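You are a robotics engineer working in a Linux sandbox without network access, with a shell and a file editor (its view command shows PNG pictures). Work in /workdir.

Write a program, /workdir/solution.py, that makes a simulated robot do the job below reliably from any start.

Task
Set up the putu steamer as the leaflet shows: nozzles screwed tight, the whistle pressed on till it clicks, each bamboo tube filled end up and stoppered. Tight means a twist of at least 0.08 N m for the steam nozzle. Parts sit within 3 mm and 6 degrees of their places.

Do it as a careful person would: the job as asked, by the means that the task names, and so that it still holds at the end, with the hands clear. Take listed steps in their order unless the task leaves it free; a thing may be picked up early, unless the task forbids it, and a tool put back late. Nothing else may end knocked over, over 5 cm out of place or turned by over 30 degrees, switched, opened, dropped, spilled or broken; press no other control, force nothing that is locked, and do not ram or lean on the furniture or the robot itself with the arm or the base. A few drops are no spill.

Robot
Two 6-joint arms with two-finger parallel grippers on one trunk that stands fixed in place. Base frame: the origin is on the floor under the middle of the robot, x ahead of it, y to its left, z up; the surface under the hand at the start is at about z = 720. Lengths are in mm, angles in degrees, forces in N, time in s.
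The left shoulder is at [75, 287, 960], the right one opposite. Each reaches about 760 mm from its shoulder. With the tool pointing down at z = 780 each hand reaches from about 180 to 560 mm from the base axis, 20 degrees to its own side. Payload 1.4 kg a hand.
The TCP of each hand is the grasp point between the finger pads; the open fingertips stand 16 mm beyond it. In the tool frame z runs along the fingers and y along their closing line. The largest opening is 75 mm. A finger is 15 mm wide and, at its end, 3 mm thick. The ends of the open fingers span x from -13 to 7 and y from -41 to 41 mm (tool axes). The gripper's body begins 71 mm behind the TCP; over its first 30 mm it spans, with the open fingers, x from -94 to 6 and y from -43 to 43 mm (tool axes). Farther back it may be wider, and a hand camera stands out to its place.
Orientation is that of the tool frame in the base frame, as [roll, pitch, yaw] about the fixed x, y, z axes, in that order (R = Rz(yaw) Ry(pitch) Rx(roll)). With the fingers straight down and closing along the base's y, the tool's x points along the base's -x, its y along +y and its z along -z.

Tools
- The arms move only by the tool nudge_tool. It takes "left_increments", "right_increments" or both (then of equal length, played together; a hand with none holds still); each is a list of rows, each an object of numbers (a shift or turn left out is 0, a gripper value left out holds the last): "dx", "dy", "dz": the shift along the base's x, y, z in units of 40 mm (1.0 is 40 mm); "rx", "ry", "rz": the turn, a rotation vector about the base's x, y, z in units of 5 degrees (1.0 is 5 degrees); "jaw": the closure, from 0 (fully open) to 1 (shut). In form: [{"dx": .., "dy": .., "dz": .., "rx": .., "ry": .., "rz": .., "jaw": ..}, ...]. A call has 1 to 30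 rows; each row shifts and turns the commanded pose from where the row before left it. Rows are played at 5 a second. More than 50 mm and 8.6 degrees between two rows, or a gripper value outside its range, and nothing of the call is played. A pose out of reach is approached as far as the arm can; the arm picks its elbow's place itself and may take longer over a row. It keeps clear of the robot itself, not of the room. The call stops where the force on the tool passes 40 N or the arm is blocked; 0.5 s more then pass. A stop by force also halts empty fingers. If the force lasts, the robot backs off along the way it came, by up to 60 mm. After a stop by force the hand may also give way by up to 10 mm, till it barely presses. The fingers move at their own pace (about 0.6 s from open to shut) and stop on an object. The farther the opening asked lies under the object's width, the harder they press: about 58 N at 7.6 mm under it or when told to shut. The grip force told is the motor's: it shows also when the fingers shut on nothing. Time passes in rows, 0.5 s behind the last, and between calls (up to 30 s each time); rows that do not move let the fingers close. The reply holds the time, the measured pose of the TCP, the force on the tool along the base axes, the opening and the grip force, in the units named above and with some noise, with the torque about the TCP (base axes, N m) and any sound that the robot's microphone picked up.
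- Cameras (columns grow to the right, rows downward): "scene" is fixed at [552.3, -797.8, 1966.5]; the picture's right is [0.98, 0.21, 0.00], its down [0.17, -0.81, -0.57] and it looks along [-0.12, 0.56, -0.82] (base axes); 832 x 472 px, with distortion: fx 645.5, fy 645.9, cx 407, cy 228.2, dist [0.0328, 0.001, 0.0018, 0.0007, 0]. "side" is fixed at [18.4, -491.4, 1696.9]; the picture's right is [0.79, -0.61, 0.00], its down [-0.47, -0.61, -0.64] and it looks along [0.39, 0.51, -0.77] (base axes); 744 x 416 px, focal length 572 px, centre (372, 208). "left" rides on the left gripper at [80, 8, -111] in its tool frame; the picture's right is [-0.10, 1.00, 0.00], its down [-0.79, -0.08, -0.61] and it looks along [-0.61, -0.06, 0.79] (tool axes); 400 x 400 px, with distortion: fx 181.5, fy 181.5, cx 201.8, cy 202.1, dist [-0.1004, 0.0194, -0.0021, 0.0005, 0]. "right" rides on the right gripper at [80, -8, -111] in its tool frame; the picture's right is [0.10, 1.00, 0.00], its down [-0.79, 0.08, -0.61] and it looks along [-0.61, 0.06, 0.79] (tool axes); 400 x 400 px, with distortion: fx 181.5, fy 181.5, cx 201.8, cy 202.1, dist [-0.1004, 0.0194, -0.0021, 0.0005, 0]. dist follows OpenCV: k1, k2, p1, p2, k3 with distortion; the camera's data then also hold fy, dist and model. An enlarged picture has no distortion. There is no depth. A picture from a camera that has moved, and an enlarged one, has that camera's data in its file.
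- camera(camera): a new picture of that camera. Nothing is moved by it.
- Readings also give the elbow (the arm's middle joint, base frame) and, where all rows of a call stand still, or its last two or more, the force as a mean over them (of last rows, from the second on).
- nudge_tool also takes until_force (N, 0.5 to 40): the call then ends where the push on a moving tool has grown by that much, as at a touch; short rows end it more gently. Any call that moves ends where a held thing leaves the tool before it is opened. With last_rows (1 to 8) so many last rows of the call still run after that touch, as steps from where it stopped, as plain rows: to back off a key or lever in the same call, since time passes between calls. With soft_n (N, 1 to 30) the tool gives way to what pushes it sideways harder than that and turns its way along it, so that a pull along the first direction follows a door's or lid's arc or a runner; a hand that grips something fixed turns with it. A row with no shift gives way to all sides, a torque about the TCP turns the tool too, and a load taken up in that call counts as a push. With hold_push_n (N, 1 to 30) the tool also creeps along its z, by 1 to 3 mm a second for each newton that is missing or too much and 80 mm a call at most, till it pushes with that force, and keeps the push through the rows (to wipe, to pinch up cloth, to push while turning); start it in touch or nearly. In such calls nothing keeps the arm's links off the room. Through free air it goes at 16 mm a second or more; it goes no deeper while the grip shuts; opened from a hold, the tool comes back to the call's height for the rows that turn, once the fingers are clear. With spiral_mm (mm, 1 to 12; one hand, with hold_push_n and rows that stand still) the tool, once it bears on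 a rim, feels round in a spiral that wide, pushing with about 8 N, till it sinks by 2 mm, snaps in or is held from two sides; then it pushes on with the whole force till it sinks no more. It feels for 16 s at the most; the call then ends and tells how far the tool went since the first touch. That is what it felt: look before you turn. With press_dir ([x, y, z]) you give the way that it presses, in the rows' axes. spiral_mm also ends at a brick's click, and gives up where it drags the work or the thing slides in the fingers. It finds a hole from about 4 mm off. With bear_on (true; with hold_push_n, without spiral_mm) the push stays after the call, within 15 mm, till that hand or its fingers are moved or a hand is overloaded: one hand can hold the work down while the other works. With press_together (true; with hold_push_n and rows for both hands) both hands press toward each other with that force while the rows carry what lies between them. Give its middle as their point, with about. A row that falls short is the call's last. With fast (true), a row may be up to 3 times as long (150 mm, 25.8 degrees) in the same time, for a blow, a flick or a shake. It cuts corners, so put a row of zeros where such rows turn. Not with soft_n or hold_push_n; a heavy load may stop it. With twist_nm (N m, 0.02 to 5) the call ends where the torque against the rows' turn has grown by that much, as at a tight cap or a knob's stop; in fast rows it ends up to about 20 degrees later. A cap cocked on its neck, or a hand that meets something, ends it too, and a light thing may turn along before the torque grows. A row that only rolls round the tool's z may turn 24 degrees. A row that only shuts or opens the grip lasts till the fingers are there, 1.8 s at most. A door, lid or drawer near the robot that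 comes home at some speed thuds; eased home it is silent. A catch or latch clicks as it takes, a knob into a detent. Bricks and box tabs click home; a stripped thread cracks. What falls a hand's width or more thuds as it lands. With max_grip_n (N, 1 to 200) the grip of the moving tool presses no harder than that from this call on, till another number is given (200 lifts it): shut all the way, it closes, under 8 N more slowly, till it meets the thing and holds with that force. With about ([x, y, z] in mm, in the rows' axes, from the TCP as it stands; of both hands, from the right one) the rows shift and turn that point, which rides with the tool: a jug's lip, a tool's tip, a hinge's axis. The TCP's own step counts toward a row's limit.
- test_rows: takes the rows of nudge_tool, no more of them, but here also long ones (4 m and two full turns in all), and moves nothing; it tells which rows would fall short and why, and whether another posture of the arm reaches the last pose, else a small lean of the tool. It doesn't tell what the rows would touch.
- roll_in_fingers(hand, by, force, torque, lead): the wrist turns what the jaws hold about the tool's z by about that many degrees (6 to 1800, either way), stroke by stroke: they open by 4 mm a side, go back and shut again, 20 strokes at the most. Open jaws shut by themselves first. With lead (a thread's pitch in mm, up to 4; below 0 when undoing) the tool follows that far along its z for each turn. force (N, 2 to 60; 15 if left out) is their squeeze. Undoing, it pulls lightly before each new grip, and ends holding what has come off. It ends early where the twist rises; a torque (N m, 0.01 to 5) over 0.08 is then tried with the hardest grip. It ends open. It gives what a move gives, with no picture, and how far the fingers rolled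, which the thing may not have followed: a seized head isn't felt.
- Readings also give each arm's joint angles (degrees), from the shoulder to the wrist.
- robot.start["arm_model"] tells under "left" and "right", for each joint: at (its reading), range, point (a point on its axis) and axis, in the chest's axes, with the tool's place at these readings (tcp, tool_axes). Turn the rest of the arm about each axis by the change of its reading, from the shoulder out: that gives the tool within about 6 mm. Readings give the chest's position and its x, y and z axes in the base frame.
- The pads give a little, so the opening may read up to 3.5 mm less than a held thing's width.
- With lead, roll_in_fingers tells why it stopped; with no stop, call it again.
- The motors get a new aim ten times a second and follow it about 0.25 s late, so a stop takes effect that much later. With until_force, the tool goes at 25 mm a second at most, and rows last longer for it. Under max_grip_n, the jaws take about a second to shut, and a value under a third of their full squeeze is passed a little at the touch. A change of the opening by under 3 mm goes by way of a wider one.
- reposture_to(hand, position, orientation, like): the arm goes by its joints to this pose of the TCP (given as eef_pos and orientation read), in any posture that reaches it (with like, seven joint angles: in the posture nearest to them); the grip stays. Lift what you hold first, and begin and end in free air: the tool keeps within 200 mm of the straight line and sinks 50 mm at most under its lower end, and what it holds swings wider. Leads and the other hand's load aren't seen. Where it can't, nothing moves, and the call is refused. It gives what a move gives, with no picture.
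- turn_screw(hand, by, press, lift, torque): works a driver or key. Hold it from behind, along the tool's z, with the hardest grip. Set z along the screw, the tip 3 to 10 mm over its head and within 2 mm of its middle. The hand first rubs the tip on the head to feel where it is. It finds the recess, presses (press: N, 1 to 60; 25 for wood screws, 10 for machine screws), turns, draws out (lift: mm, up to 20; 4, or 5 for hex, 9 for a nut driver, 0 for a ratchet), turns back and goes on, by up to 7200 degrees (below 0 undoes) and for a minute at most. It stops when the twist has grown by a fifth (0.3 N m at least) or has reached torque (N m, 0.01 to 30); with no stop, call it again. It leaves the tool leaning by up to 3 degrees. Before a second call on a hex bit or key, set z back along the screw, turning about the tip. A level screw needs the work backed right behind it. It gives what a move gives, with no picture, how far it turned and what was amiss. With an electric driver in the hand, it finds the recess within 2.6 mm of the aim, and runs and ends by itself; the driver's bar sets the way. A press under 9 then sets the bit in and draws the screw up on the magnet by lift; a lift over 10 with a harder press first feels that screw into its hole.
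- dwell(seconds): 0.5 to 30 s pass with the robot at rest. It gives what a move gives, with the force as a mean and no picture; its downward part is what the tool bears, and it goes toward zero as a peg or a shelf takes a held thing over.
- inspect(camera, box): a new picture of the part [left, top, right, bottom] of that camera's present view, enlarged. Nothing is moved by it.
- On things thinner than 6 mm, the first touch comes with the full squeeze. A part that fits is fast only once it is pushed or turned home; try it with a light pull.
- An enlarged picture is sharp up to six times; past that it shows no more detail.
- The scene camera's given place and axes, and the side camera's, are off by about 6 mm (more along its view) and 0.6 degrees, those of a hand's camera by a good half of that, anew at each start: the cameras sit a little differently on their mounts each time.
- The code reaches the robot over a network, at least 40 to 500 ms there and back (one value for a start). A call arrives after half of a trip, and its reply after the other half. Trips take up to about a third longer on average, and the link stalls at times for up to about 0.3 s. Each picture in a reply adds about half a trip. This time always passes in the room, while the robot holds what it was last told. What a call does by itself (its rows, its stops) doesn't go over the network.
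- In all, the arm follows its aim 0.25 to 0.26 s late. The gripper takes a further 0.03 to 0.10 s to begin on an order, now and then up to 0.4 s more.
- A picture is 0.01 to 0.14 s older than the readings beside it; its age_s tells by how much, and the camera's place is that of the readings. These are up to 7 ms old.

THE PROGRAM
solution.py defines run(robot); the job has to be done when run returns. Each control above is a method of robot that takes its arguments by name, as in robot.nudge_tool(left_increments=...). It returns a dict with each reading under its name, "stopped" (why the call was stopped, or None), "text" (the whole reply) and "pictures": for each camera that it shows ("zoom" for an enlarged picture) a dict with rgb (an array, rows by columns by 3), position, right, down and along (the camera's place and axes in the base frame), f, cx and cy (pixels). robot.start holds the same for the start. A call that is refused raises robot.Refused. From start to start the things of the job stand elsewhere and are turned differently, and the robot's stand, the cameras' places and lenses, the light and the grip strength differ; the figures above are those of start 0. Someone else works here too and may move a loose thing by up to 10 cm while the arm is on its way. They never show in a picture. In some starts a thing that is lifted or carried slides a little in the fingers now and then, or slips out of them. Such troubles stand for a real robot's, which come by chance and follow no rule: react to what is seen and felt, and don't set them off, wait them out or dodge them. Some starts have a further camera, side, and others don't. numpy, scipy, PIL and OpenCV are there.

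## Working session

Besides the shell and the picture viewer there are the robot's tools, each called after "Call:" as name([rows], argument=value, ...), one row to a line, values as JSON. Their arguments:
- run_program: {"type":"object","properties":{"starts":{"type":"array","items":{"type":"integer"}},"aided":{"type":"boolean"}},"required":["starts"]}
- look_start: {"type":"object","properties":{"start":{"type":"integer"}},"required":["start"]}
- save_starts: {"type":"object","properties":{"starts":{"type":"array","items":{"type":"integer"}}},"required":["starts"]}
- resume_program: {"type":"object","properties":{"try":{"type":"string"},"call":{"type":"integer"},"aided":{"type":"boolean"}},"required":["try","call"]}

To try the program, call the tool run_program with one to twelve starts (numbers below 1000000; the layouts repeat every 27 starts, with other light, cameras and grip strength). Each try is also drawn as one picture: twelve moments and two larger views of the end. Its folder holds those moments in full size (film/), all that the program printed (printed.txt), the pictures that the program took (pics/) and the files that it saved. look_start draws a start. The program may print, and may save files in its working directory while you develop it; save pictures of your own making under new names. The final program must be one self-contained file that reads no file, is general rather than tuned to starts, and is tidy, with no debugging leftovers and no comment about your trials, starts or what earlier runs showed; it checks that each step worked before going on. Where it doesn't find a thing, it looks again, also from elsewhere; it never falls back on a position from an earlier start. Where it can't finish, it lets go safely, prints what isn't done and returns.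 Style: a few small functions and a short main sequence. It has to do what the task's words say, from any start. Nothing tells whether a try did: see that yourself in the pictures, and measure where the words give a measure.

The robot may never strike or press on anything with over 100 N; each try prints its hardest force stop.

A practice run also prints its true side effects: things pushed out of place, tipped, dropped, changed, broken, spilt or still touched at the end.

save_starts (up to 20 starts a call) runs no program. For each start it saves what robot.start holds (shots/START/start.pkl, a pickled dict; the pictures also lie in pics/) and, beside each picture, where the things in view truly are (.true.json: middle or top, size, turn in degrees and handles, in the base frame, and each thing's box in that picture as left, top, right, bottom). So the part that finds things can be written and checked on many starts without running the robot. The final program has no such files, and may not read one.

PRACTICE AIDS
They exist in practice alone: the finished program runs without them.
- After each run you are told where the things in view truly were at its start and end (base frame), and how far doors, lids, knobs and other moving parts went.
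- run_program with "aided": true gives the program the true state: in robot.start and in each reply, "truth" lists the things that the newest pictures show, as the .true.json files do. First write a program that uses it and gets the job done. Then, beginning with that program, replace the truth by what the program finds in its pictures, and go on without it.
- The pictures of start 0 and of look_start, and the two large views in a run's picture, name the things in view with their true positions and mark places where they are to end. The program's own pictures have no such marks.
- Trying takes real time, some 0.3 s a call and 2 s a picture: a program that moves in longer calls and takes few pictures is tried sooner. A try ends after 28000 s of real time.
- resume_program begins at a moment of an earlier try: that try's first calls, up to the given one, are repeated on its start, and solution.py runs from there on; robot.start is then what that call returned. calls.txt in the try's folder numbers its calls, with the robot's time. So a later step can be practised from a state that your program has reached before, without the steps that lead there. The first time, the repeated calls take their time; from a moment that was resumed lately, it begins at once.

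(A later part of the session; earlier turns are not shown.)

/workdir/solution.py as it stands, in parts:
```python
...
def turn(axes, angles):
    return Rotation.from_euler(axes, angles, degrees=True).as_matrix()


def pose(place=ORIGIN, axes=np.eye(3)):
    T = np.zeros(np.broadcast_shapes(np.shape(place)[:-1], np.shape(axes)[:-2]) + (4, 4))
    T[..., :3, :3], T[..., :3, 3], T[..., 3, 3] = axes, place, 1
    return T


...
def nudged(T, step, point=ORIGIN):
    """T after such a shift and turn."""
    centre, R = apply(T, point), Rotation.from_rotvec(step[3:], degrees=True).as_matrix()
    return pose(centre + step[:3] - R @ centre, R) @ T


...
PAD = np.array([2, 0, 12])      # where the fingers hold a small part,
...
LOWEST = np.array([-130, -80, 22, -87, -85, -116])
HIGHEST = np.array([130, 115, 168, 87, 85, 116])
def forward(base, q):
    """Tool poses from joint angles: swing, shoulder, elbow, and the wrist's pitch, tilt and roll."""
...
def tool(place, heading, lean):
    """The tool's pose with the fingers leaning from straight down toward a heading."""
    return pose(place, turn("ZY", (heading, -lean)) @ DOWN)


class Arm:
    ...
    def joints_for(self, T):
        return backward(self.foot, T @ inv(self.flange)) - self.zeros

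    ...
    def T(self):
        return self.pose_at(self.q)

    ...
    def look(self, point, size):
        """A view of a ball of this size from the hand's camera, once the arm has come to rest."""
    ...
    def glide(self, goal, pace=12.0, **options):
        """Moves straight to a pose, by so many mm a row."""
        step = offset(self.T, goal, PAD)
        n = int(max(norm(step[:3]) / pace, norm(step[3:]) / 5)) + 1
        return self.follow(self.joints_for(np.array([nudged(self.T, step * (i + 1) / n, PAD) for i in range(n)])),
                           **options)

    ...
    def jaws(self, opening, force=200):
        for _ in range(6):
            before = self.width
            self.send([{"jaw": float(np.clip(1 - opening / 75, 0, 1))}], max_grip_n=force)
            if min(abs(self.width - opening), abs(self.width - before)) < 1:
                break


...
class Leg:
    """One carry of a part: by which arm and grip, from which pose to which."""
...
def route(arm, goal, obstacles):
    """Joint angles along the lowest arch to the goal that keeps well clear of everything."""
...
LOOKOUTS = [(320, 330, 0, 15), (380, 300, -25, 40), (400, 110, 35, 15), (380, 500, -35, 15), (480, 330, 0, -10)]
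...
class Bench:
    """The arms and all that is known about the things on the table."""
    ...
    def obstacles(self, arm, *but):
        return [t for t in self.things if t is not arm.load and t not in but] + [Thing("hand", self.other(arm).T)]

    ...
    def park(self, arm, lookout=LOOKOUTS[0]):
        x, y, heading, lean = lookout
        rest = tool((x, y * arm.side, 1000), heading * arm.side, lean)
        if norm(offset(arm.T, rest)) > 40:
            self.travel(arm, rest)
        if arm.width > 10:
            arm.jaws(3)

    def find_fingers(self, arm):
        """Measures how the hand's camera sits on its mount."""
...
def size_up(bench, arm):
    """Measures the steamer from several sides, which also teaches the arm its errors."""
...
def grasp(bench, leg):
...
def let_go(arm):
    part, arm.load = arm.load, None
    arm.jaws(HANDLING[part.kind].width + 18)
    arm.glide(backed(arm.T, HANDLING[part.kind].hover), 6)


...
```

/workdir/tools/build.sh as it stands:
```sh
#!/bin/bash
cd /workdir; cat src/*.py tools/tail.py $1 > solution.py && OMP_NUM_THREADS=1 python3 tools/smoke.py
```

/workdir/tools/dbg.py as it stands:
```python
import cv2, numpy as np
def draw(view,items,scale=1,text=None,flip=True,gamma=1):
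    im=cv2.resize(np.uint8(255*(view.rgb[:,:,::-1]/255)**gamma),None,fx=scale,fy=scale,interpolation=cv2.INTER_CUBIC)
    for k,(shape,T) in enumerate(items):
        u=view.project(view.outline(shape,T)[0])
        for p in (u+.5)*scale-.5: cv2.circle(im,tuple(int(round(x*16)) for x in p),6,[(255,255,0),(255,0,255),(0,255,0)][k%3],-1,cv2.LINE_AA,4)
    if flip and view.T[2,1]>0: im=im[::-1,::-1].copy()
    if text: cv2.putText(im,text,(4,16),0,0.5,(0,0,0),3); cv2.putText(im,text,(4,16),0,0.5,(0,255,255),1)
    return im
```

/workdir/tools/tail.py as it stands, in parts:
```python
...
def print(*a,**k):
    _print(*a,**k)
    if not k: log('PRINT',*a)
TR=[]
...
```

```bash
cd /workdir; cat > tools/x_twist.py <<'E'

def experiment(robot):
    stuck=[t for t in TR if t.kind=='nozzle' and t.T[2,3]==725]
    bench=Bench(robot); arm=bench.arms[0]
    for a in bench.arms: bench.park(a); bench.find_fingers(a)
    bench.things+=TR; bench.landmark=[t for t in TR if t.kind=='boiler'][0]; bench.steamer=[bench.landmark]; size_up(bench,arm)
    part=stuck[0]; grip=tool((0,0,6),0,10)@pose(-PAD)
    def snap(tag):
        arm.look(part.middle,400)
        print(tag,arm.width,arm.weight,_MV[-1][3]['left_wrist_torque'],[(t['centre'],t['yaw'],t['tilt']) for t in _TRUTH if 'putu tray' in t['name'] or 'nozzle' in t['name'] and t['centre'][1]>330])
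    grasp(bench,Leg(1,part,arm,grip,pose(part.T[:3,3],turn('z',20)),None)); arm.jaws(0,58); snap('gripped')
    home=arm.T
    for h,rz in [(0,10),(0,-10),(4,10),(4,-10),(8,10),(8,-10),(8,0),(25,0),(0,0)]:
        arm.glide(nudged(home,np.array([0,0,h,0,0,rz]),PAD),4,until_force=20); snap((h,rz))
    let_go(arm); snap('end')
E
cat src/*.py tools/tail.py tools/x_twist.py > solution.py
```

```text
(no output)
```

Call:
run_program(starts=[63], aided=true)

```text
start 63: the program ran to its end; ended at 90 s after 61 calls; force stops 0; side effects: none; picture: runs/035_start63/film.png
truly, at the start (base frame, mm): putu boiler middle [515.0, 148.0, 760.0], turned -90.0 degrees; boiler lid middle [508.0, 547.0, 750.0], turned -91.0 degrees; bamboo tube middle [527.0, -56.0, 756.0], turned -90.0 degrees; wooden stopper middle [457.0, -30.0, 740.0], turned -125.0 degrees; bamboo tube middle [527.0, -134.0, 756.0], turned -90.0 degrees; wooden stopper middle [461.0, -134.0, 740.0], turned 114.0 degrees; bamboo tube middle [518.0, -237.0, 756.0], turned -93.0 degrees; wooden stopper middle [433.0, -261.0, 740.0], turned -3.0 degrees; steam nozzle middle [285.0, 310.0, 733.0], turned -163.0 degrees; steam nozzle middle [419.0, 352.0, 738.0], turned -121.0 degrees; steam nozzle middle [408.0, 184.0, 733.0], turned 97.0 degrees; steam whistle middle [714.0, -155.0, 738.0], turned -44.0 degrees; red bamboo tray middle [493.0, -166.0, 726.0], turned -90.0 degrees
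truly, at the end (base frame, mm): putu boiler middle [515.0, 148.0, 760.0], turned -90.0 degrees; boiler lid middle [490.0, 554.0, 750.0], turned -85.0 degrees; bamboo tube middle [527.0, -56.0, 756.0], turned -90.0 degrees; wooden stopper middle [457.0, -30.0, 740.0], turned -125.0 degrees; bamboo tube middle [527.0, -134.0, 756.0], turned -90.0 degrees; wooden stopper middle [461.0, -134.0, 740.0], turned 114.0 degrees; bamboo tube middle [518.0, -237.0, 756.0], turned -93.0 degrees; wooden stopper middle [433.0, -261.0, 740.0], turned -3.0 degrees; steam nozzle middle [285.0, 310.0, 733.0], turned -163.0 degrees; steam nozzle middle [421.0, 351.0, 738.0], turned -115.0 degrees; steam nozzle middle [408.0, 184.0, 733.0], turned 97.0 degrees; steam whistle middle [714.0, -155.0, 738.0], turned -44.0 degrees; red putu tray middle [493.0, 510.0, 726.0], turned -85.0 degrees; red bamboo tray middle [493.0, -166.0, 726.0], turned -90.0 degrees; steamer leaflet middle [752.0, 141.0, 853.0], turned -98.0 degrees
gripped 24.2 -12.5 [-0.12, -0.06, 0.02] [([420.0, 352.0, 738.0], -121.0, 1), ([508.0, 502.0, 726.0], -91.0, 0)]
(0, 10) 24.2 -16.8 [-0.14, -0.05, -0.49] [([419.0, 350.0, 738.0], -114.0, 1), ([490.0, 510.0, 726.0], -84.0, 0)]
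(0, -10) 23.7 -13.8 [-0.03, 0.07, 0.51] [([420.0, 350.0, 738.0], -116.0, 1), ([496.0, 507.0, 726.0], -86.0, 0)]
(4, 10) 23.7 -5.7 [-0.09, 0.02, -0.45] [([419.0, 350.0, 738.0], -112.0, 1), ([484.0, 512.0, 726.0], -82.0, 0)]
(4, -10) 23.7 -0.2 [-0.1, 0.1, 0.21] [([419.0, 351.0, 738.0], -120.0, 1), ([504.0, 503.0, 726.0], -90.0, 0)]
(8, 10) 23.7 4.3 [-0.05, -0.04, -0.18] [([419.0, 348.0, 740.0], -108.0, 1), ([472.0, 513.0, 727.0], -78.0, 0)]
(8, -10) 23.7 5.1 [-0.11, -0.01, 0.24] [([412.0, 353.0, 744.0], -122.0, 2), ([502.0, 501.0, 729.0], -92.0, 2)]
(8, 0) 23.7 3.7 [-0.15, 0.04, -0.16] [([421.0, 349.0, 746.0], -117.0, 0), ([501.0, 504.0, 730.0], -87.0, 1)]
(25, 0) 23.7 6.1 [-0.21, 0.04, -0.17] [([420.0, 348.0, 760.0], -116.0, 2), ([493.0, 505.0, 737.0], -86.0, 3)]
(0, 0) 23.7 0.8 [0.0, -0.14, -0.13] [([421.0, 351.0, 739.0], -115.0, 2), ([493.0, 510.0, 726.0], -85.0, 0)]
end 43.7 1.2 [-0.02, -0.07, -0.03] [([421.0, 351.0, 738.0], -115.0, 1), ([493.0, 510.0, 726.0], -85.0, 0)]
```

```bash
cd /workdir; cat tools/final.sh; OMP_NUM_THREADS=1 tools/final.sh 2>&1 | tail -1; awk 'length>120' solution.py | wc -l; grep -n -E "log\(|open\(|pickle|truth|experiment|import " solution.py; python -m pyflakes solution.py 2>&1 | head; python - <<'E'
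import ast,re
s=open('solution.py').read(); t=ast.parse(s)
names=[n.name for n in ast.walk(t) if isinstance(n,(ast.FunctionDef,ast.ClassDef))]+[x.id for n in t.body if isinstance(n,ast.Assign) for x in ast.walk(n.targets[0]) if isinstance(x,ast.Name)]
print('unused',[n for n in names if len(re.findall(r'\b'+n+r'\b',s))<2])
print(sorted([(n.end_lineno-n.lineno+1,n.name) for n in ast.walk(t) if isinstance(n,ast.FunctionDef)])[-5:])
E
sed -n '/^def find_steamer/,/^# ---.*steps/p' solution.py
```

```text
#!/bin/bash
cd /workdir; tools/build.sh && cat src/*.py > solution.py && python3 -c "import ast;ast.parse(open('solution.py').read())" && wc -l solution.py && ! grep -n "log(\|open(" solution.py
1342 solution.py
0
7:from contextlib import suppress
8:from dataclasses import dataclass
9:from functools import cached_property, lru_cache
10:from itertools import product
12:import cv2
13:import numpy as np
14:from numpy.linalg import inv, norm
15:from scipy.ndimage import label, minimum_filter1d
16:from scipy.optimize import least_squares
17:from scipy.spatial import ConvexHull
18:from scipy.spatial.transform import Rotation
python3.13: No module named pyflakes
unused ['run']
[(23, 'sightings'), (25, 'grasp'), (25, 'screw_tight'), (29, 'install'), (29, 'put_on')]
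def find_steamer(bench):
    """Searches for the steamer, at first and whenever it has been moved."""
    landmark, others = bench.landmark, [t for t in bench.things if t not in bench.steamer]
    bench.things = others.copy()
    with suppress(Setback):
        search(bench, [landmark.kind], LOOKOUTS, fallen=landmark.kind == "lid")
    found, bench.things = bench.loose(landmark.kind), others + bench.steamer
    if not found:
        raise Setback(f"the {landmark.kind} is not to be seen")
    bench.place(landmark, found[0].levelled)
    bench.calibration.state[[0, 1, 3]] = *landmark.T[:2, 3], bearing(landmark.T[:3, 0])
    bench.calibration.loosen()


def size_up(bench, arm):
    """Measures the steamer from several sides, which also teaches the arm its errors."""
    calibration = bench.calibration
    for i, (inward, slope) in enumerate(2 * [(25, 55), (65, 45), (-15, 50), (25, 30)]):
        if min(i, calibration.count[arm]) >= 4:
            break
        try:
            bench.examine(arm, bench.landmark, inward, slope)
        except Setback:
            bench.park(arm)
            find_steamer(bench)
    bench.park(arm)
    bench.recheck(arm, bench.landmark)
    if not calibration.count[arm]:
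        raise Setback(f"the {arm.name} camera does not show the steamer well enough")
    bench.place(bench.landmark, pose(calibration.state[:3], turn("z", calibration.state[3])))


def get_bearings(bench):
    """Finds the boiler, and the trays and the leaflet that the hands have to keep clear of."""
    for arm in bench.arms:
        bench.park(arm)
        bench.find_fingers(arm)
    find_steamer(bench)
    for arm in bench.arms:
        size_up(bench, arm)
    search(bench, ["tray"], LOOKOUTS[:3])
    search(bench, ["leaflet"], LOOKOUTS[1:])


# ---------------------------------------------------------------- steps
```

Call:
run_program(starts=[5400,5401,5402,5403,5404,5405,5406,5407,5408,5409,5410,5411])

```text
start 5400: the program ran to its end; ended at 1423 s after 986 calls; force stops 0; side effects: none; picture: runs/036_start5400/film.png
truly, at the start (base frame, mm): putu boiler middle [517.0, 102.0, 760.0], turned -87.0 degrees; boiler lid middle [505.0, 453.0, 750.0], turned -91.0 degrees; bamboo tube middle [360.0, -133.0, 752.0], turned 104.0 degrees; wooden stopper middle [447.0, -106.0, 740.0], turned -90.0 degrees; bamboo tube middle [527.0, -184.0, 756.0], turned -90.0 degrees; wooden stopper middle [461.0, -176.0, 740.0], turned 160.0 degrees; bamboo tube middle [527.0, -262.0, 756.0], turned -90.0 degrees; wooden stopper middle [499.0, -315.0, 740.0], turned 89.0 degrees; steam nozzle middle [413.0, 128.0, 733.0], turned 148.0 degrees; steam nozzle middle [355.0, 94.0, 733.0], turned 73.0 degrees; steam nozzle middle [308.0, 294.0, 733.0], turned -99.0 degrees; steam whistle middle [553.0, -311.0, 742.0], turned -53.0 degrees; red bamboo tray middle [493.0, -216.0, 726.0], turned -90.0 degrees; red putu tray middle [505.0, 408.0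, 726.0], turned -91.0 degrees; steamer leaflet middle [721.0, 26.0, 853.0], turned -86.0 degrees
truly, at the end (base frame, mm): putu boiler middle [517.0, 103.0, 760.0], turned -87.0 degrees; boiler lid middle [517.0, 103.0, 818.0], turned -87.0 degrees; bamboo tube middle [486.0, 172.0, 835.0], turned 98.0 degrees; wooden stopper middle [486.0, 173.0, 875.0], turned -47.0 degrees; bamboo tube middle [490.0, 102.0, 835.0], turned -55.0 degrees; wooden stopper middle [490.0, 102.0, 875.0], turned -158.0 degrees; bamboo tube middle [494.0, 33.0, 835.0], turned -45.0 degrees; wooden stopper middle [493.0, 33.0, 875.0], turned 131.0 degrees; steam nozzle middle [489.0, 102.0, 816.0], turned 124.0 degrees; steam nozzle middle [492.0, 32.0, 816.0], turned 90.0 degrees; steam nozzle middle [485.0, 172.0, 816.0], turned 179.0 degrees; steam whistle middle [557.0, 19.0, 821.0], turned -63.0 degrees; red putu tray middle [505.0, 408.0, 726.0], turned -91.0 degrees; red bamboo tray middle [493.0, -216.0, 726.0], turned -90.0 degrees
The steamer is set up.

start 5401: the program ran to its end; ended at 1929 s after 1023 calls; force stops 0; side effects: none; picture: runs/036_start5401/film.png
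truly, at the start (base frame, mm): putu boiler middle [521.0, -2.0, 760.0], turned -88.0 degrees; boiler lid middle [508.0, 357.0, 750.0], turned -88.0 degrees; bamboo tube middle [520.0, -212.0, 756.0], turned -88.0 degrees; wooden stopper middle [440.0, -214.0, 740.0], turned -88.0 degrees; bamboo tube middle [523.0, -289.0, 756.0], turned -88.0 degrees; wooden stopper middle [443.0, -292.0, 740.0], turned -88.0 degrees; bamboo tube middle [525.0, -367.0, 756.0], turned -88.0 degrees; wooden stopper middle [552.0, -447.0, 740.0], turned 2.0 degrees; steam nozzle middle [552.0, 175.0, 737.0], turned 5.0 degrees; steam nozzle middle [318.0, 206.0, 733.0], turned -49.0 degrees; steam nozzle middle [410.0, -25.0, 733.0], turned 105.0 degrees; steam whistle middle [457.0, -443.0, 742.0], turned -71.0 degrees; red bamboo tray middle [490.0, -323.0, 726.0], turned -88.0 degrees; red putu tray middle [510.0, 312.0, 726.0], turned -88.0 degrees
truly, at the end (base frame, mm): putu boiler middle [522.0, -2.0, 760.0], turned -88.0 degrees; boiler lid middle [521.0, -3.0, 818.0], turned -89.0 degrees; bamboo tube middle [493.0, 68.0, 835.0], turned -57.0 degrees; wooden stopper middle [493.0, 67.0, 875.0], turned -58.0 degrees; bamboo tube middle [495.0, -4.0, 835.0], turned -45.0 degrees; wooden stopper middle [495.0, -4.0, 875.0], turned -55.0 degrees; bamboo tube middle [496.0, -73.0, 835.0], turned -47.0 degrees; wooden stopper middle [495.0, -74.0, 875.0], turned 52.0 degrees; steam nozzle middle [493.0, -3.0, 816.0], turned -18.0 degrees; steam nozzle middle [492.0, 67.0, 816.0], turned -35.0 degrees; steam nozzle middle [495.0, -73.0, 816.0], turned 111.0 degrees; steam whistle middle [559.0, -88.0, 821.0], turned -30.0 degrees; red bamboo tray middle [490.0, -323.0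, 726.0], turned -88.0 degrees; red putu tray middle [510.0, 312.0, 726.0], turned -88.0 degrees
Trying again: the nozzle is not where it was.
The steamer is set up.

start 5402: the program ran to its end; ended at 1418 s after 1016 calls; force stops 0; side effects: none; picture: runs/036_start5402/film.png
truly, at the start (base frame, mm): putu boiler middle [521.0, -8.0, 760.0], turned -89.0 degrees; boiler lid middle [399.0, 381.0, 750.0], turned -75.0 degrees; bamboo tube middle [360.0, -166.0, 752.0], turned 65.0 degrees; wooden stopper middle [447.0, -206.0, 740.0], turned -90.0 degrees; bamboo tube middle [527.0, -284.0, 756.0], turned -90.0 degrees; wooden stopper middle [454.0, -268.0, 740.0], turned 56.0 degrees; bamboo tube middle [430.0, -440.0, 756.0], turned -64.0 degrees; wooden stopper middle [499.0, -544.0, 736.0], turned 177.0 degrees; steam nozzle middle [394.0, 96.0, 733.0], turned 64.0 degrees; steam nozzle middle [392.0, -15.0, 733.0], turned -136.0 degrees; steam nozzle middle [332.0, -54.0, 733.0], turned 102.0 degrees; steam whistle middle [364.0, -316.0, 738.0], turned -90.0 degrees; red putu tray middle [411.0, 338.0, 726.0], turned -75.0 degrees; red bamboo tray middle [493.0, -316.0, 726.0], turned -90.0 degrees
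truly, at the end (base frame, mm): putu boiler middle [521.0, -8.0, 760.0], turned -89.0 degrees; boiler lid middle [521.0, -8.0, 818.0], turned -89.0 degrees; bamboo tube middle [493.0, 62.0, 835.0], turned 88.0 degrees; wooden stopper middle [493.0, 62.0, 875.0], turned -59.0 degrees; bamboo tube middle [495.0, -9.0, 835.0], turned -57.0 degrees; wooden stopper middle [495.0, -8.0, 875.0], turned 88.0 degrees; bamboo tube middle [495.0, -78.0, 835.0], turned -12.0 degrees; wooden stopper middle [496.0, -77.0, 875.0], turned -132.0 degrees; steam nozzle middle [492.0, 61.0, 816.0], turned 76.0 degrees; steam nozzle middle [493.0, -9.0, 816.0], turned -144.0 degrees; steam nozzle middle [494.0, -79.0, 816.0], turned 29.0 degrees; steam whistle middle [558.0, -94.0, 821.0], turned -62.0 degrees; red putu tray middle [411.0, 338.0, 726.0], turned -75.0 degrees; red bamboo tray middle [493.0, -316.0, 726.0], turned -90.0 degrees
Trying again: the nozzle is not where it was.
The steamer is set up.

start 5403: the program ran to its end; ended at 699 s after 479 calls; force stops 0; side effects: none; picture: runs/036_start5403/film.png
truly, at the start (base frame, mm): putu boiler middle [564.0, 101.0, 760.0], turned -94.0 degrees; boiler lid middle [494.0, 470.0, 750.0], turned -102.0 degrees; bamboo tube middle [574.0, -99.0, 756.0], turned -95.0 degrees; wooden stopper middle [493.0, -68.0, 740.0], turned 47.0 degrees; bamboo tube middle [567.0, -177.0, 756.0], turned -95.0 degrees; wooden stopper middle [502.0, -174.0, 740.0], turned 132.0 degrees; bamboo tube middle [516.0, -330.0, 756.0], turned -68.0 degrees; wooden stopper middle [447.0, -448.0, 736.0], turned 151.0 degrees; steam nozzle middle [428.0, 150.0, 733.0], turned -147.0 degrees; steam nozzle middle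 [726.0, 345.0, 733.0], turned -87.0 degrees; steam nozzle middle [437.0, 90.0, 733.0], turned 169.0 degrees; steam whistle middle [572.0, -338.0, 742.0], turned 41.0 degrees; red putu tray middle [485.0, 426.0, 726.0], turned -102.0 degrees; red bamboo tray middle [530.0, -206.0, 726.0], turned -95.0 degrees
truly, at the end (base frame, mm): putu boiler middle [564.0, 101.0, 760.0], turned -94.0 degrees; boiler lid middle [564.0, 102.0, 818.0], turned -94.0 degrees; bamboo tube middle [574.0, -99.0, 756.0], turned -95.0 degrees; wooden stopper middle [493.0, -68.0, 740.0], turned 47.0 degrees; bamboo tube middle [567.0, -177.0, 756.0], turned -95.0 degrees; wooden stopper middle [502.0, -174.0, 740.0], turned 132.0 degrees; bamboo tube middle [516.0, -330.0, 756.0], turned -68.0 degrees; wooden stopper middle [447.0, -448.0, 736.0], turned 151.0 degrees; steam nozzle middle [456.0, 214.0, 731.0], turned -99.0 degrees; steam nozzle middle [726.0, 345.0, 733.0], turned -87.0 degrees; steam nozzle middle [437.0, 90.0, 733.0], turned 169.0 degrees; steam whistle middle [572.0, -338.0, 742.0], turned 41.0 degrees; red putu tray middle [485.0, 426.0, 726.0], turned -102.0 degrees; red bamboo tray middle [530.0, -206.0, 726.0], turned -95.0 degrees
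Trying again: the nozzle is not where it was.
Trying again: the nozzle slipped out of the fingers.
Stopping: the right arm was stopped: stopped in row 14 (right hand): the arm was blocked; the commanded pose is now the measured one.
Not put on: nozzle, nozzle, nozzle, whistle, tube, tube, tube, stopper, stopper, stopper

start 5404: the program ran to its end; ended at 1525 s after 1047 calls; force stops 0; side effects: none; picture: runs/036_start5404/film.png
truly, at the start (base frame, mm): putu boiler middle [523.0, -59.0, 760.0], turned -97.0 degrees; boiler lid middle [499.0, 216.0, 750.0], turned -99.0 degrees; bamboo tube middle [316.0, -209.0, 752.0], turned -57.0 degrees; wooden stopper middle [430.0, -254.0, 740.0], turned -7.0 degrees; bamboo tube middle [527.0, -334.0, 756.0], turned -90.0 degrees; wooden stopper middle [614.0, -341.0, 736.0], turned -162.0 degrees; bamboo tube middle [527.0, -412.0, 756.0], turned -90.0 degrees; wooden stopper middle [700.0, -387.0, 736.0], turned -164.0 degrees; steam nozzle middle [306.0, 125.0, 733.0], turned -24.0 degrees; steam nozzle middle [337.0, 200.0, 733.0], turned 49.0 degrees; steam nozzle middle [408.0, 9.0, 733.0], turned -96.0 degrees; steam whistle middle [565.0, -524.0, 742.0], turned -42.0 degrees; red bamboo tray middle [493.0, -366.0, 726.0], turned -90.0 degrees; red putu tray middle [493.0, 254.0, 726.0], turned -90.0 degrees
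truly, at the end (base frame, mm): putu boiler middle [523.0, -58.0, 760.0], turned -97.0 degrees; boiler lid middle [522.0, -58.0, 818.0], turned -98.0 degrees; bamboo tube middle [503.0, 16.0, 835.0], turned -103.0 degrees; wooden stopper middle [504.0, 15.0, 875.0], turned 25.0 degrees; bamboo tube middle [496.0, -54.0, 835.0], turned -56.0 degrees; wooden stopper middle [495.0, -54.0, 875.0], turned -131.0 degrees; bamboo tube middle [487.0, -123.0, 835.0], turned -55.0 degrees; wooden stopper middle [488.0, -123.0, 875.0], turned -131.0 degrees; steam nozzle middle [495.0, -54.0, 816.0], turned 30.0 degrees; steam nozzle middle [504.0, 15.0, 816.0], turned 73.0 degrees; steam nozzle middle [485.0, -123.0, 816.0], turned -111.0 degrees; steam whistle middle [547.0, -148.0, 821.0], turned -2.0 degrees; red bamboo tray middle [493.0, -366.0, 726.0], turned -90.0 degrees; red putu tray middle [493.0, 254.0, 726.0], turned -90.0 degrees
The steamer is set up.

start 5405: the program ran to its end; ended at 1862 s after 1198 calls; force stops 0; side effects: none; picture: runs/036_start5405/film.png
truly, at the start (base frame, mm): putu boiler middle [614.0, -3.0, 760.0], turned -95.0 degrees; boiler lid middle [608.0, 357.0, 750.0], turned -88.0 degrees; bamboo tube middle [484.0, -136.0, 752.0], turned 159.0 degrees; wooden stopper middle [557.0, -183.0, 740.0], turned 53.0 degrees; bamboo tube middle [627.0, -284.0, 756.0], turned -90.0 degrees; wooden stopper middle [566.0, -265.0, 740.0], turned 26.0 degrees; bamboo tube middle [479.0, -536.0, 752.0], turned 124.0 degrees; wooden stopper middle [635.0, -439.0, 740.0], turned 127.0 degrees; steam nozzle middle [429.0, 226.0, 733.0], turned -139.0 degrees; steam nozzle middle [464.0, 101.0, 733.0], turned -1.0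 degrees; steam nozzle middle [484.0, 231.0, 733.0], turned 32.0 degrees; steam whistle middle [558.0, -412.0, 742.0], turned 53.0 degrees; red bamboo tray middle [593.0, -316.0, 726.0], turned -90.0 degrees
truly, at the end (base frame, mm): putu boiler middle [662.0, -4.0, 760.0], turned -95.0 degrees; boiler lid middle [662.0, -4.0, 818.0], turned -95.0 degrees; bamboo tube middle [642.0, 68.0, 835.0], turned -156.0 degrees; wooden stopper middle [642.0, 68.0, 875.0], turned 82.0 degrees; bamboo tube middle [635.0, -1.0, 835.0], turned -64.0 degrees; wooden stopper middle [635.0, -1.0, 875.0], turned 50.0 degrees; bamboo tube middle [630.0, -70.0, 835.0], turned 180.0 degrees; wooden stopper middle [630.0, -70.0, 875.0], turned 162.0 degrees; steam nozzle middle [634.0, -2.0, 816.0], turned 170.0 degrees; steam nozzle middle [629.0, -72.0, 816.0], turned -43.0 degrees; steam nozzle middle [640.0, 68.0, 816.0], turned 26.0 degrees; steam whistle middle [691.0, -93.0, 821.0], turned 77.0 degrees; red bamboo tray middle [593.0, -316.0, 726.0], turned -90.0 degrees; red putu tray middle [609.0, 312.0, 726.0], turned -88.0 degrees
The steamer is set up.

start 5406: the program ran to its end; ended at 1832 s after 1036 calls; force stops 0; side effects: none; picture: runs/036_start5406/film.png
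truly, at the start (base frame, mm): putu boiler middle [530.0, 97.0, 760.0], turned -88.0 degrees; boiler lid middle [444.0, 461.0, 750.0], turned -81.0 degrees; bamboo tube middle [538.0, -141.0, 756.0], turned 21.0 degrees; wooden stopper middle [454.0, -107.0, 740.0], turned 59.0 degrees; bamboo tube middle [521.0, -222.0, 756.0], turned -91.0 degrees; wooden stopper middle [441.0, -222.0, 740.0], turned -91.0 degrees; bamboo tube middle [521.0, -300.0, 756.0], turned -91.0 degrees; wooden stopper middle [626.0, -272.0, 736.0], turned -111.0 degrees; steam nozzle middle [413.0, 107.0, 733.0], turned 142.0 degrees; steam nozzle middle [676.0, 331.0, 733.0], turned 69.0 degrees; steam nozzle middle [399.0, 222.0, 733.0], turned 63.0 degrees; steam whistle middle [521.0, -365.0, 742.0], turned -124.0 degrees; red bamboo tray middle [487.0, -254.0, 726.0], turned -91.0 degrees; red putu tray middle [451.0, 417.0, 726.0], turned -81.0 degrees
truly, at the end (base frame, mm): putu boiler middle [530.0, 97.0, 760.0], turned -88.0 degrees; boiler lid middle [531.0, 98.0, 818.0], turned -88.0 degrees; bamboo tube middle [500.0, 166.0, 835.0], turned 44.0 degrees; wooden stopper middle [500.0, 166.0, 875.0], turned 94.0 degrees; bamboo tube middle [505.0, 96.0, 835.0], turned -57.0 degrees; wooden stopper middle [505.0, 96.0, 875.0], turned -47.0 degrees; bamboo tube middle [507.0, 27.0, 835.0], turned -57.0 degrees; wooden stopper middle [507.0, 27.0, 875.0], turned -78.0 degrees; steam nozzle middle [503.0, 97.0, 816.0], turned 145.0 degrees; steam nozzle middle [500.0, 167.0, 816.0], turned 51.0 degrees; steam nozzle middle [506.0, 27.0, 816.0], turned 127.0 degrees; steam whistle middle [570.0, 13.0, 821.0], turned -104.0 degrees; red putu tray middle [451.0, 417.0, 726.0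], turned -81.0 degrees; red bamboo tray middle [487.0, -254.0, 726.0], turned -91.0 degrees
The steamer is set up.

start 5407: the program ran to its end; ended at 1589 s after 1041 calls; force stops 0; side effects: none; picture: runs/036_start5407/film.png
truly, at the start (base frame, mm): putu boiler middle [563.0, -10.0, 760.0], turned -85.0 degrees; boiler lid middle [513.0, 351.0, 750.0], turned -87.0 degrees; bamboo tube middle [373.0, -160.0, 752.0], turned -25.0 degrees; wooden stopper middle [497.0, -206.0, 740.0], turned -90.0 degrees; bamboo tube middle [577.0, -284.0, 756.0], turned -90.0 degrees; wooden stopper middle [497.0, -284.0, 740.0], turned -90.0 degrees; bamboo tube middle [582.0, -348.0, 756.0], turned 159.0 degrees; wooden stopper middle [497.0, -362.0, 740.0], turned -90.0 degrees; steam nozzle middle [397.0, -98.0, 733.0], turned -84.0 degrees; steam nozzle middle [562.0, 158.0, 737.0], turned 158.0 degrees; steam nozzle middle [436.0, 40.0, 733.0], turned -52.0 degrees; steam whistle middle [490.0, -424.0, 742.0], turned 14.0 degrees; red putu tray middle [515.0, 306.0, 726.0], turned -87.0 degrees
truly, at the end (base frame, mm): putu boiler middle [564.0, -11.0, 760.0], turned -85.0 degrees; boiler lid middle [564.0, -11.0, 818.0], turned -85.0 degrees; bamboo tube middle [530.0, 57.0, 835.0], turned 9.0 degrees; wooden stopper middle [531.0, 58.0, 875.0], turned -63.0 degrees; bamboo tube middle [536.0, -12.0, 835.0], turned -66.0 degrees; wooden stopper middle [537.0, -11.0, 875.0], turned -66.0 degrees; bamboo tube middle [544.0, -82.0, 835.0], turned -166.0 degrees; wooden stopper middle [543.0, -82.0, 875.0], turned -55.0 degrees; steam nozzle middle [542.0, -83.0, 816.0], turned -27.0 degrees; steam nozzle middle [529.0, 56.0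, 816.0], turned -153.0 degrees; steam nozzle middle [536.0, -13.0, 816.0], turned -45.0 degrees; steam whistle middle [608.0, -93.0, 821.0], turned 46.0 degrees; red putu tray middle [515.0, 306.0, 726.0], turned -87.0 degrees; red bamboo tray middle [543.0, -316.0, 726.0], turned -90.0 degrees
Trying again: the lid does not sit in its place.
The steamer is set up.

start 5408: the program ran to its end; ended at 1503 s after 978 calls; force stops 0; side effects: none; picture: runs/036_start5408/film.png
truly, at the start (base frame, mm): putu boiler middle [527.0, -7.0, 760.0], turned -83.0 degrees; boiler lid middle [493.0, 349.0, 750.0], turned -90.0 degrees; bamboo tube middle [550.0, -189.0, 756.0], turned 26.0 degrees; wooden stopper middle [447.0, -186.0, 740.0], turned -23.0 degrees; bamboo tube middle [522.0, -294.0, 756.0], turned 32.0 degrees; wooden stopper middle [455.0, -272.0, 740.0], turned 24.0 degrees; bamboo tube middle [451.0, -429.0, 756.0], turned -54.0 degrees; wooden stopper middle [447.0, -362.0, 740.0], turned -90.0 degrees; steam nozzle middle [702.0, 324.0, 733.0], turned 164.0 degrees; steam nozzle middle [362.0, 235.0, 733.0], turned -9.0 degrees; steam nozzle middle [411.0, -74.0, 733.0], turned 159.0 degrees; steam whistle middle [362.0, -474.0, 738.0], turned -8.0 degrees; red bamboo tray middle [493.0, -316.0, 726.0], turned -90.0 degrees; red putu tray middle [493.0, 304.0, 726.0], turned -90.0 degrees; steamer leaflet middle [758.0, -56.0, 853.0], turned -80.0 degrees
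truly, at the end (base frame, mm): putu boiler middle [524.0, -5.0, 760.0], turned -84.0 degrees; boiler lid middle [523.0, -6.0, 818.0], turned -84.0 degrees; bamboo tube middle [489.0, 61.0, 835.0], turned 63.0 degrees; wooden stopper middle [489.0, 62.0, 875.0], turned 5.0 degrees; bamboo tube middle [496.0, -9.0, 835.0], turned 69.0 degrees; wooden stopper middle [496.0, -8.0, 875.0], turned 61.0 degrees; bamboo tube middle [504.0, -78.0, 835.0], turned -7.0 degrees; wooden stopper middle [503.0, -78.0, 875.0], turned -52.0 degrees; steam nozzle middle [487.0, 61.0, 816.0], turned -31.0 degrees; steam nozzle middle [502.0, -79.0, 816.0], turned 150.0 degrees; steam whistle middle [568.0, -88.0, 821.0], turned 46.0 degrees; red bamboo tray middle [493.0, -316.0, 726.0], turned -90.0 degrees; red putu tray middle [493.0, 304.0, 726.0], turned -90.0 degrees
The steamer is set up.

start 5409: the program ran to its end; ended at 3257 s after 1660 calls; force stops 0; side effects: none; picture: runs/036_start5409/film.png
truly, at the start (base frame, mm): putu boiler middle [515.0, 148.0, 760.0], turned -90.0 degrees; boiler lid middle [508.0, 547.0, 750.0], turned -91.0 degrees; bamboo tube middle [527.0, -56.0, 756.0], turned -90.0 degrees; wooden stopper middle [457.0, -30.0, 740.0], turned -125.0 degrees; bamboo tube middle [527.0, -134.0, 756.0], turned -90.0 degrees; wooden stopper middle [461.0, -134.0, 740.0], turned 114.0 degrees; bamboo tube middle [518.0, -237.0, 756.0], turned -93.0 degrees; wooden stopper middle [433.0, -261.0, 740.0], turned -3.0 degrees; steam nozzle middle [285.0, 310.0, 733.0], turned -163.0 degrees; steam nozzle middle [419.0, 352.0, 738.0], turned -121.0 degrees; steam nozzle middle [408.0, 184.0, 733.0], turned 97.0 degrees; steam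 whistle middle [714.0, -155.0, 738.0], turned -44.0 degrees; red putu tray middle [507.0, 502.0, 726.0], turned -91.0 degrees; red bamboo tray middle [493.0, -166.0, 726.0], turned -90.0 degrees
truly, at the end (base frame, mm): putu boiler middle [515.0, 148.0, 760.0], turned -90.0 degrees; boiler lid middle [514.0, 148.0, 818.0], turned -90.0 degrees; bamboo tube middle [527.0, -56.0, 756.0], turned -90.0 degrees; wooden stopper middle [457.0, -30.0, 740.0], turned -125.0 degrees; bamboo tube middle [527.0, -134.0, 756.0], turned -90.0 degrees; wooden stopper middle [461.0, -134.0, 740.0], turned 114.0 degrees; bamboo tube middle [518.0, -237.0, 756.0], turned -93.0 degrees; wooden stopper middle [433.0, -261.0, 740.0], turned -3.0 degrees; steam nozzle middle [486.0, 147.0, 816.0], turned -99.0 degrees; steam nozzle middle [484.0, 269.0, 819.0], turned -86.0 degrees; steam nozzle middle [486.0, 217.0, 816.0], turned 95.0 degrees; steam whistle middle [714.0, -155.0, 738.0], turned -44.0 degrees; red putu tray middle [470.0, 436.0, 769.0], turned -55.0 degrees; red bamboo tray middle [493.0, -166.0, 726.0], turned -90.0 degrees
Trying again: the nozzle slipped out of the fingers.
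Stopping: no loose nozzle is to be seen.
Not put on: nozzle, whistle, tube, tube, tube, stopper, stopper, stopper

start 5410: the program ran to its end; ended at 1593 s after 1069 calls; force stops 0; side effects: none; picture: runs/036_start5410/film.png
truly, at the start (base frame, mm): putu boiler middle [527.0, 143.0, 760.0], turned -89.0 degrees; boiler lid middle [493.0, 499.0, 750.0], turned -90.0 degrees; bamboo tube middle [530.0, -83.0, 756.0], turned -94.0 degrees; wooden stopper middle [438.0, -86.0, 740.0], turned 173.0 degrees; bamboo tube middle [525.0, -161.0, 756.0], turned -94.0 degrees; wooden stopper middle [445.0, -155.0, 740.0], turned -94.0 degrees; bamboo tube middle [521.0, -259.0, 756.0], turned -168.0 degrees; wooden stopper middle [415.0, -270.0, 740.0], turned 135.0 degrees; steam nozzle middle [691.0, 415.0, 733.0], turned 150.0 degrees; steam nozzle middle [302.0, 287.0, 733.0], turned 163.0 degrees; steam nozzle middle [389.0, 113.0, 733.0], turned -128.0 degrees; steam whistle middle [271.0, -186.0, 738.0], turned 102.0 degrees; red bamboo tray middle [488.0, -191.0, 726.0], turned -94.0 degrees
truly, at the end (base frame, mm): putu boiler middle [527.0, 143.0, 760.0], turned -89.0 degrees; boiler lid middle [528.0, 144.0, 818.0], turned -89.0 degrees; bamboo tube middle [499.0, 213.0, 835.0], turned -64.0 degrees; wooden stopper middle [499.0, 214.0, 875.0], turned -134.0 degrees; bamboo tube middle [501.0, 144.0, 835.0], turned -55.0 degrees; wooden stopper middle [502.0, 144.0, 875.0], turned -62.0 degrees; bamboo tube middle [502.0, 73.0, 835.0], turned -136.0 degrees; wooden stopper middle [503.0, 73.0, 875.0], turned 176.0 degrees; steam nozzle middle [498.0, 214.0, 816.0], turned 131.0 degrees; steam nozzle middle [501.0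, 74.0, 816.0], turned 65.0 degrees; steam nozzle middle [500.0, 144.0, 816.0], turned -116.0 degrees; steam whistle middle [565.0, 59.0, 821.0], turned 41.0 degrees; red putu tray middle [493.0, 454.0, 726.0], turned -90.0 degrees; red bamboo tray middle [488.0, -191.0, 726.0], turned -94.0 degrees
The steamer is set up.

start 5411: the program ran to its end; ended at 1555 s after 1000 calls; force stops 0; side effects: none; picture: runs/036_start5411/film.png
truly, at the start (base frame, mm): putu boiler middle [574.0, -2.0, 760.0], turned -96.0 degrees; boiler lid middle [558.0, 349.0, 750.0], turned -90.0 degrees; bamboo tube middle [389.0, -191.0, 752.0], turned 117.0 degrees; wooden stopper middle [494.0, -166.0, 740.0], turned -74.0 degrees; bamboo tube middle [577.0, -284.0, 756.0], turned -90.0 degrees; wooden stopper middle [505.0, -294.0, 740.0], turned 10.0 degrees; bamboo tube middle [556.0, -404.0, 756.0], turned 49.0 degrees; wooden stopper middle [497.0, -362.0, 740.0], turned -90.0 degrees; steam nozzle middle [399.0, -38.0, 733.0], turned -76.0 degrees; steam nozzle middle [403.0, 9.0, 733.0], turned -179.0 degrees; steam nozzle middle [369.0, 179.0, 733.0], turned 160.0 degrees; steam whistle middle [316.0, -275.0, 738.0], turned -158.0 degrees; red putu tray middle [558.0, 304.0, 726.0], turned -90.0 degrees; red bamboo tray middle [543.0, -316.0, 726.0], turned -90.0 degrees
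truly, at the end (base frame, mm): putu boiler middle [574.0, -1.0, 760.0], turned -96.0 degrees; boiler lid middle [573.0, -2.0, 818.0], turned -97.0 degrees; bamboo tube middle [555.0, 71.0, 835.0], turned 91.0 degrees; wooden stopper middle [555.0, 71.0, 875.0], turned -50.0 degrees; bamboo tube middle [547.0, 1.0, 835.0], turned -56.0 degrees; wooden stopper middle [547.0, 2.0, 875.0], turned 44.0 degrees; bamboo tube middle [538.0, -68.0, 835.0], turned 76.0 degrees; wooden stopper middle [538.0, -68.0, 875.0], turned -54.0 degrees; steam nozzle middle [537.0, -68.0, 816.0], turned -92.0 degrees; steam nozzle middle [545.0, 1.0, 816.0], turned 154.0 degrees; steam nozzle middle [553.0, 71.0, 816.0], turned 155.0 degrees; steam whistle middle [599.0, -92.0, 821.0], turned 160.0 degrees; red bamboo tray middle [543.0, -316.0, 726.0], turned -90.0 degrees; red putu tray middle [558.0, 304.0, 726.0], turned -90.0 degrees
The steamer is set up.
```

```bash
cd /workdir; grep -v inspect runs/036_start5403/calls.txt | tail -14 | cut -c1-260; python - <<'E'
import json,glob,os,numpy as np
last=None
for f in sorted(glob.glob('runs/036_start5403/pics/*.json'),key=lambda f:int(os.path.basename(f).split('_')[0]))[-200:]:
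    d=json.load(open(f)); p=np.round(d['position'])
    if last is None or abs(p-last).max()>20: print(os.path.basename(f),p,np.round(d['along'],2))
    last=p
E
ls runs/036_start5403/film
```

```text
331 542.6 s nudge_tool
333 547.3 s nudge_tool
334 549.1 s nudge_tool
370 581.1 s nudge_tool
371 584.0 s nudge_tool
396 607.4 s nudge_tool
397 611.5 s nudge_tool
423 636.8 s nudge_tool
424 641.2 s nudge_tool
449 665.1 s nudge_tool
450 668.7 s nudge_tool
464 680.3 s nudge_tool
478 694.7 s nudge_tool
479 698.9 s nudge_tool
272_zoom.json [542.  51. 973.] [ 0.39  0.33 -0.86]
281_zoom.json [280. 233. 847.] [ 0.88 -0.47  0.06]
285_zoom.json [ 216. -342. 1088.] [ 0.76  0.11 -0.65]
288_zoom.json [ 214.  337. 1084.] [ 0.82 -0.05 -0.58]
289_zoom.json [ 216. -342. 1088.] [ 0.76  0.11 -0.65]
291_zoom.json [ 214.  337. 1084.] [ 0.82 -0.05 -0.58]
292_zoom.json [ 216. -342. 1088.] [ 0.76  0.11 -0.65]
296_zoom.json [304. 197. 858.] [ 0.86 -0.37 -0.36]
301_zoom.json [380. 185. 985.] [ 0.83 -0.44 -0.35]
303_zoom.json [484. 270. 999.] [ 0.35 -0.83 -0.43]
305_zoom.json [ 397.  103. 1017.] [ 0.85 -0.07 -0.52]
308_zoom.json [359. 196. 947.] [ 0.87 -0.45 -0.2 ]
311_zoom.json [ 212.  334. 1086.] [ 0.82 -0.06 -0.57]
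312_zoom.json [ 216. -342. 1088.] [ 0.76  0.11 -0.65]
317_zoom.json [ 212.  334. 1086.] [ 0.82 -0.06 -0.57]
318_zoom.json [ 216. -342. 1088.] [ 0.76  0.11 -0.65]
319_zoom.json [ 212.  334. 1086.] [ 0.82 -0.06 -0.57]
333_zoom.json [ 216. -342. 1088.] [ 0.76  0.11 -0.65]
348_zoom.json [336. 205. 846.] [ 0.93 -0.22 -0.28]
356_zoom.json [338. 204. 792.] [ 0.93 -0.22 -0.29]
363_zoom.json [339. 205. 810.] [ 0.93 -0.22 -0.28]
368_zoom.json [383. 186. 985.] [ 0.83 -0.44 -0.36]
370_zoom.json [ 484.  269. 1002.] [ 0.35 -0.83 -0.43]
373_zoom.json [ 397.  104. 1016.] [ 0.85 -0.07 -0.53]
375_zoom.json [358. 195. 946.] [ 0.87 -0.45 -0.19]
378_zoom.json [ 214.  336. 1084.] [ 0.81 -0.06 -0.58]
379_zoom.json [ 216. -342. 1088.] [ 0.76  0.11 -0.65]
384_zoom.json [ 214.  336. 1084.] [ 0.81 -0.06 -0.58]
385_zoom.json [ 216. -342. 1088.] [ 0.76  0.11 -0.64]
386_zoom.json [ 214.  336. 1084.] [ 0.81 -0.06 -0.58]
402_zoom.json [ 216. -342. 1088.] [ 0.76  0.11 -0.64]
416_zoom.json [ 260.  363. 1035.] [ 0.87 -0.46 -0.19]
428_zoom.json [ 268. -367. 1030.] [ 0.82  0.51 -0.26]
443_zoom.json [ 309.   53. 1090.] [ 0.69  0.4  -0.61]
456_zoom.json [ 306.  -68. 1089.] [ 0.68 -0.36 -0.64]
471_zoom.json [ 293.  566. 1084.] [ 0.66 -0.48 -0.58]
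483_zoom.json [ 308. -565. 1085.] [ 0.56  0.56 -0.61]
498_zoom.json [ 439.  339. 1053.] [ 0.79 -0.05 -0.61]
510_zoom.json [ 442. -344. 1048.] [ 0.76  0.12 -0.64]
00_0s.png
01_28s.png
02_51s.png
03_95s.png
04_125s.png
05_162s.png
06_212s.png
07_264s.png
08_326s.png
09_457s.png
10_567s.png
11_699s.png
```

View /workdir/runs/036_start5403/film.png

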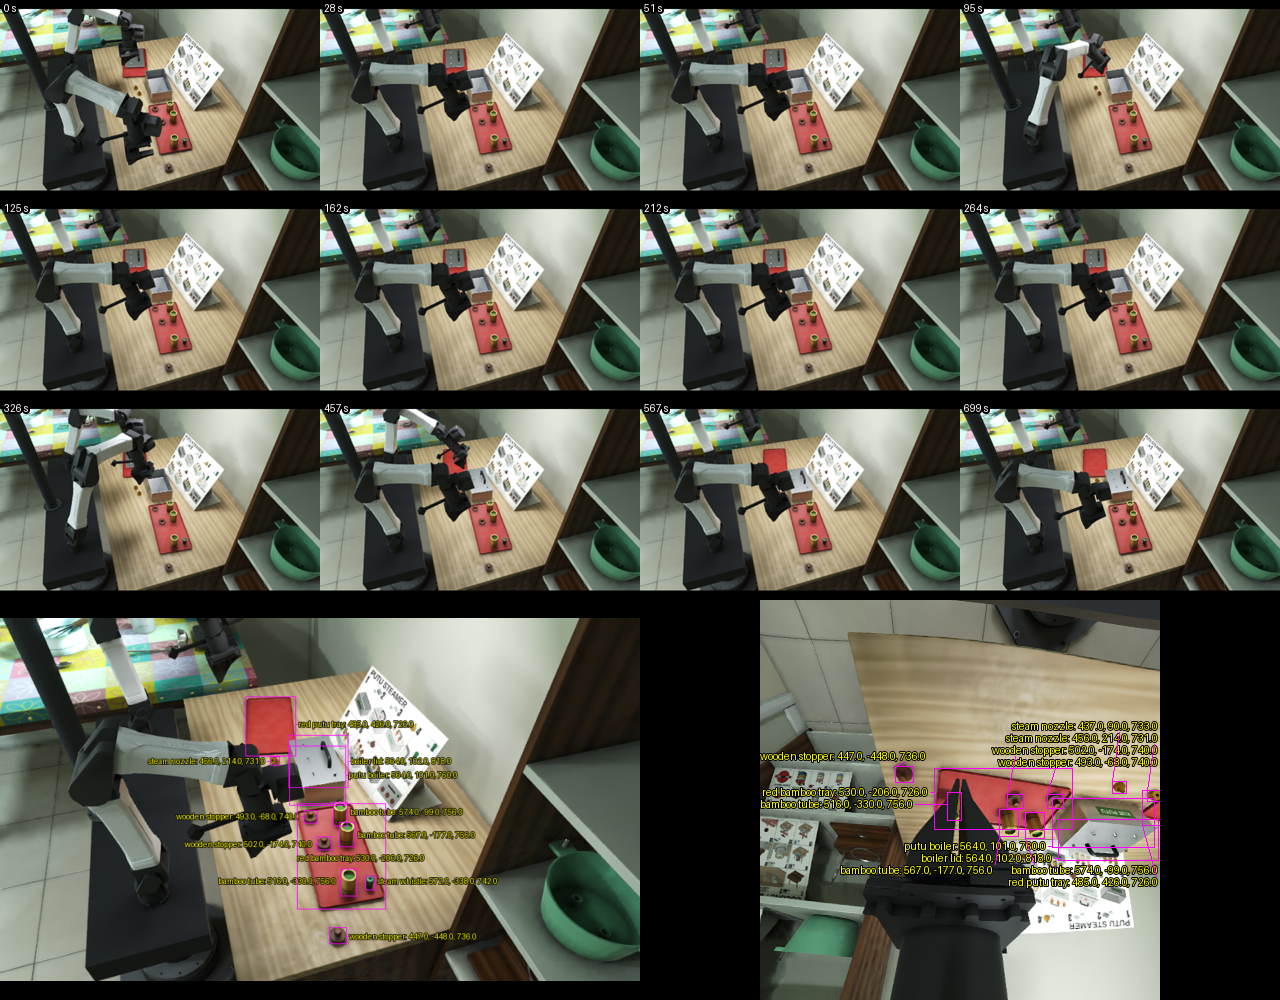

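```bash
cd /workdir; cp solution.py dev/final_036.py; cat > tools/x_block.py <<'E'

def run(robot):
    np.set_printoptions(precision=1,suppress=True,linewidth=190)
    s=robot.start
    print(s['text'][:300]); print({k:v for k,v in s.items() if k.startswith('right')})
    r=robot.dwell(seconds=2); print({k:v for k,v in r.items() if k.startswith('right')})
E
cat src/*.py tools/x_block.py > solution.py; cat > tools/t32.py <<'E'
import pickle,glob,numpy as np
exec(''.join(open(f).read() for f in sorted(glob.glob('src/*.py'))))
np.set_printoptions(precision=0,suppress=True,linewidth=190)
class R: start=pickle.load(open('shots/3/start.pkl','rb'))
b=Bench(R); a=b.arms[1]
P=[tool((x,-y,1000),-h,l) for x,y,h,l in LOOKOUTS]
print(a.joints_for(np.array(P)))
b.arms[0].reading=tool((320,330,1000),0,15); a.reading=forward(a.base,np.clip(a.joints_for(P[4]),LOWEST,HIGHEST)); a.width=3
q=route(a,P[0],b.obstacles(a)); print(np.c_[q,forward(a.base,q)[:,:3,3]])
E
python tools/t32.py
```

```text
[[ -7.  -6. 105.  66.   2.   6.]
 [ -7. -13. 117.  41.  20.  26.]
 [ 29.  25.  68.  80. -13. -63.]
 [-32.  22.  72.  80.  14.  66.]
 [ -3.  57.  21. 111.  -1.   3.]]
[[  -3.   57.   22.   87.   -1.    3.  545. -334.  962.]
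 [  -4.   51.   30.   85.   -0.    4.  532. -335.  978.]
 [  -4.   45.   39.   83.   -0.    4.  515. -336.  992.]
 [  -4.   38.   47.   81.    0.    4.  497. -337. 1003.]
 [  -5.   32.   55.   79.    0.    5.  476. -337. 1012.]
 [  -5.   26.   64.   77.    1.    5.  453. -337. 1018.]
 [  -5.   19.   72.   74.    1.    5.  428. -336. 1021.]
 [  -6.   13.   80.   72.    1.    5.  402. -335. 1020.]
 [  -6.    6.   89.   70.    1.    6.  375. -334. 1017.]
 [  -6.    0.   97.   68.    1.    6.  348. -332. 1010.]
 [  -7.   -6.  105.   66.    2.    6.  320. -330. 1000.]
 [  -7.   -6.  105.   66.    2.    6.  320. -330. 1000.]]
```

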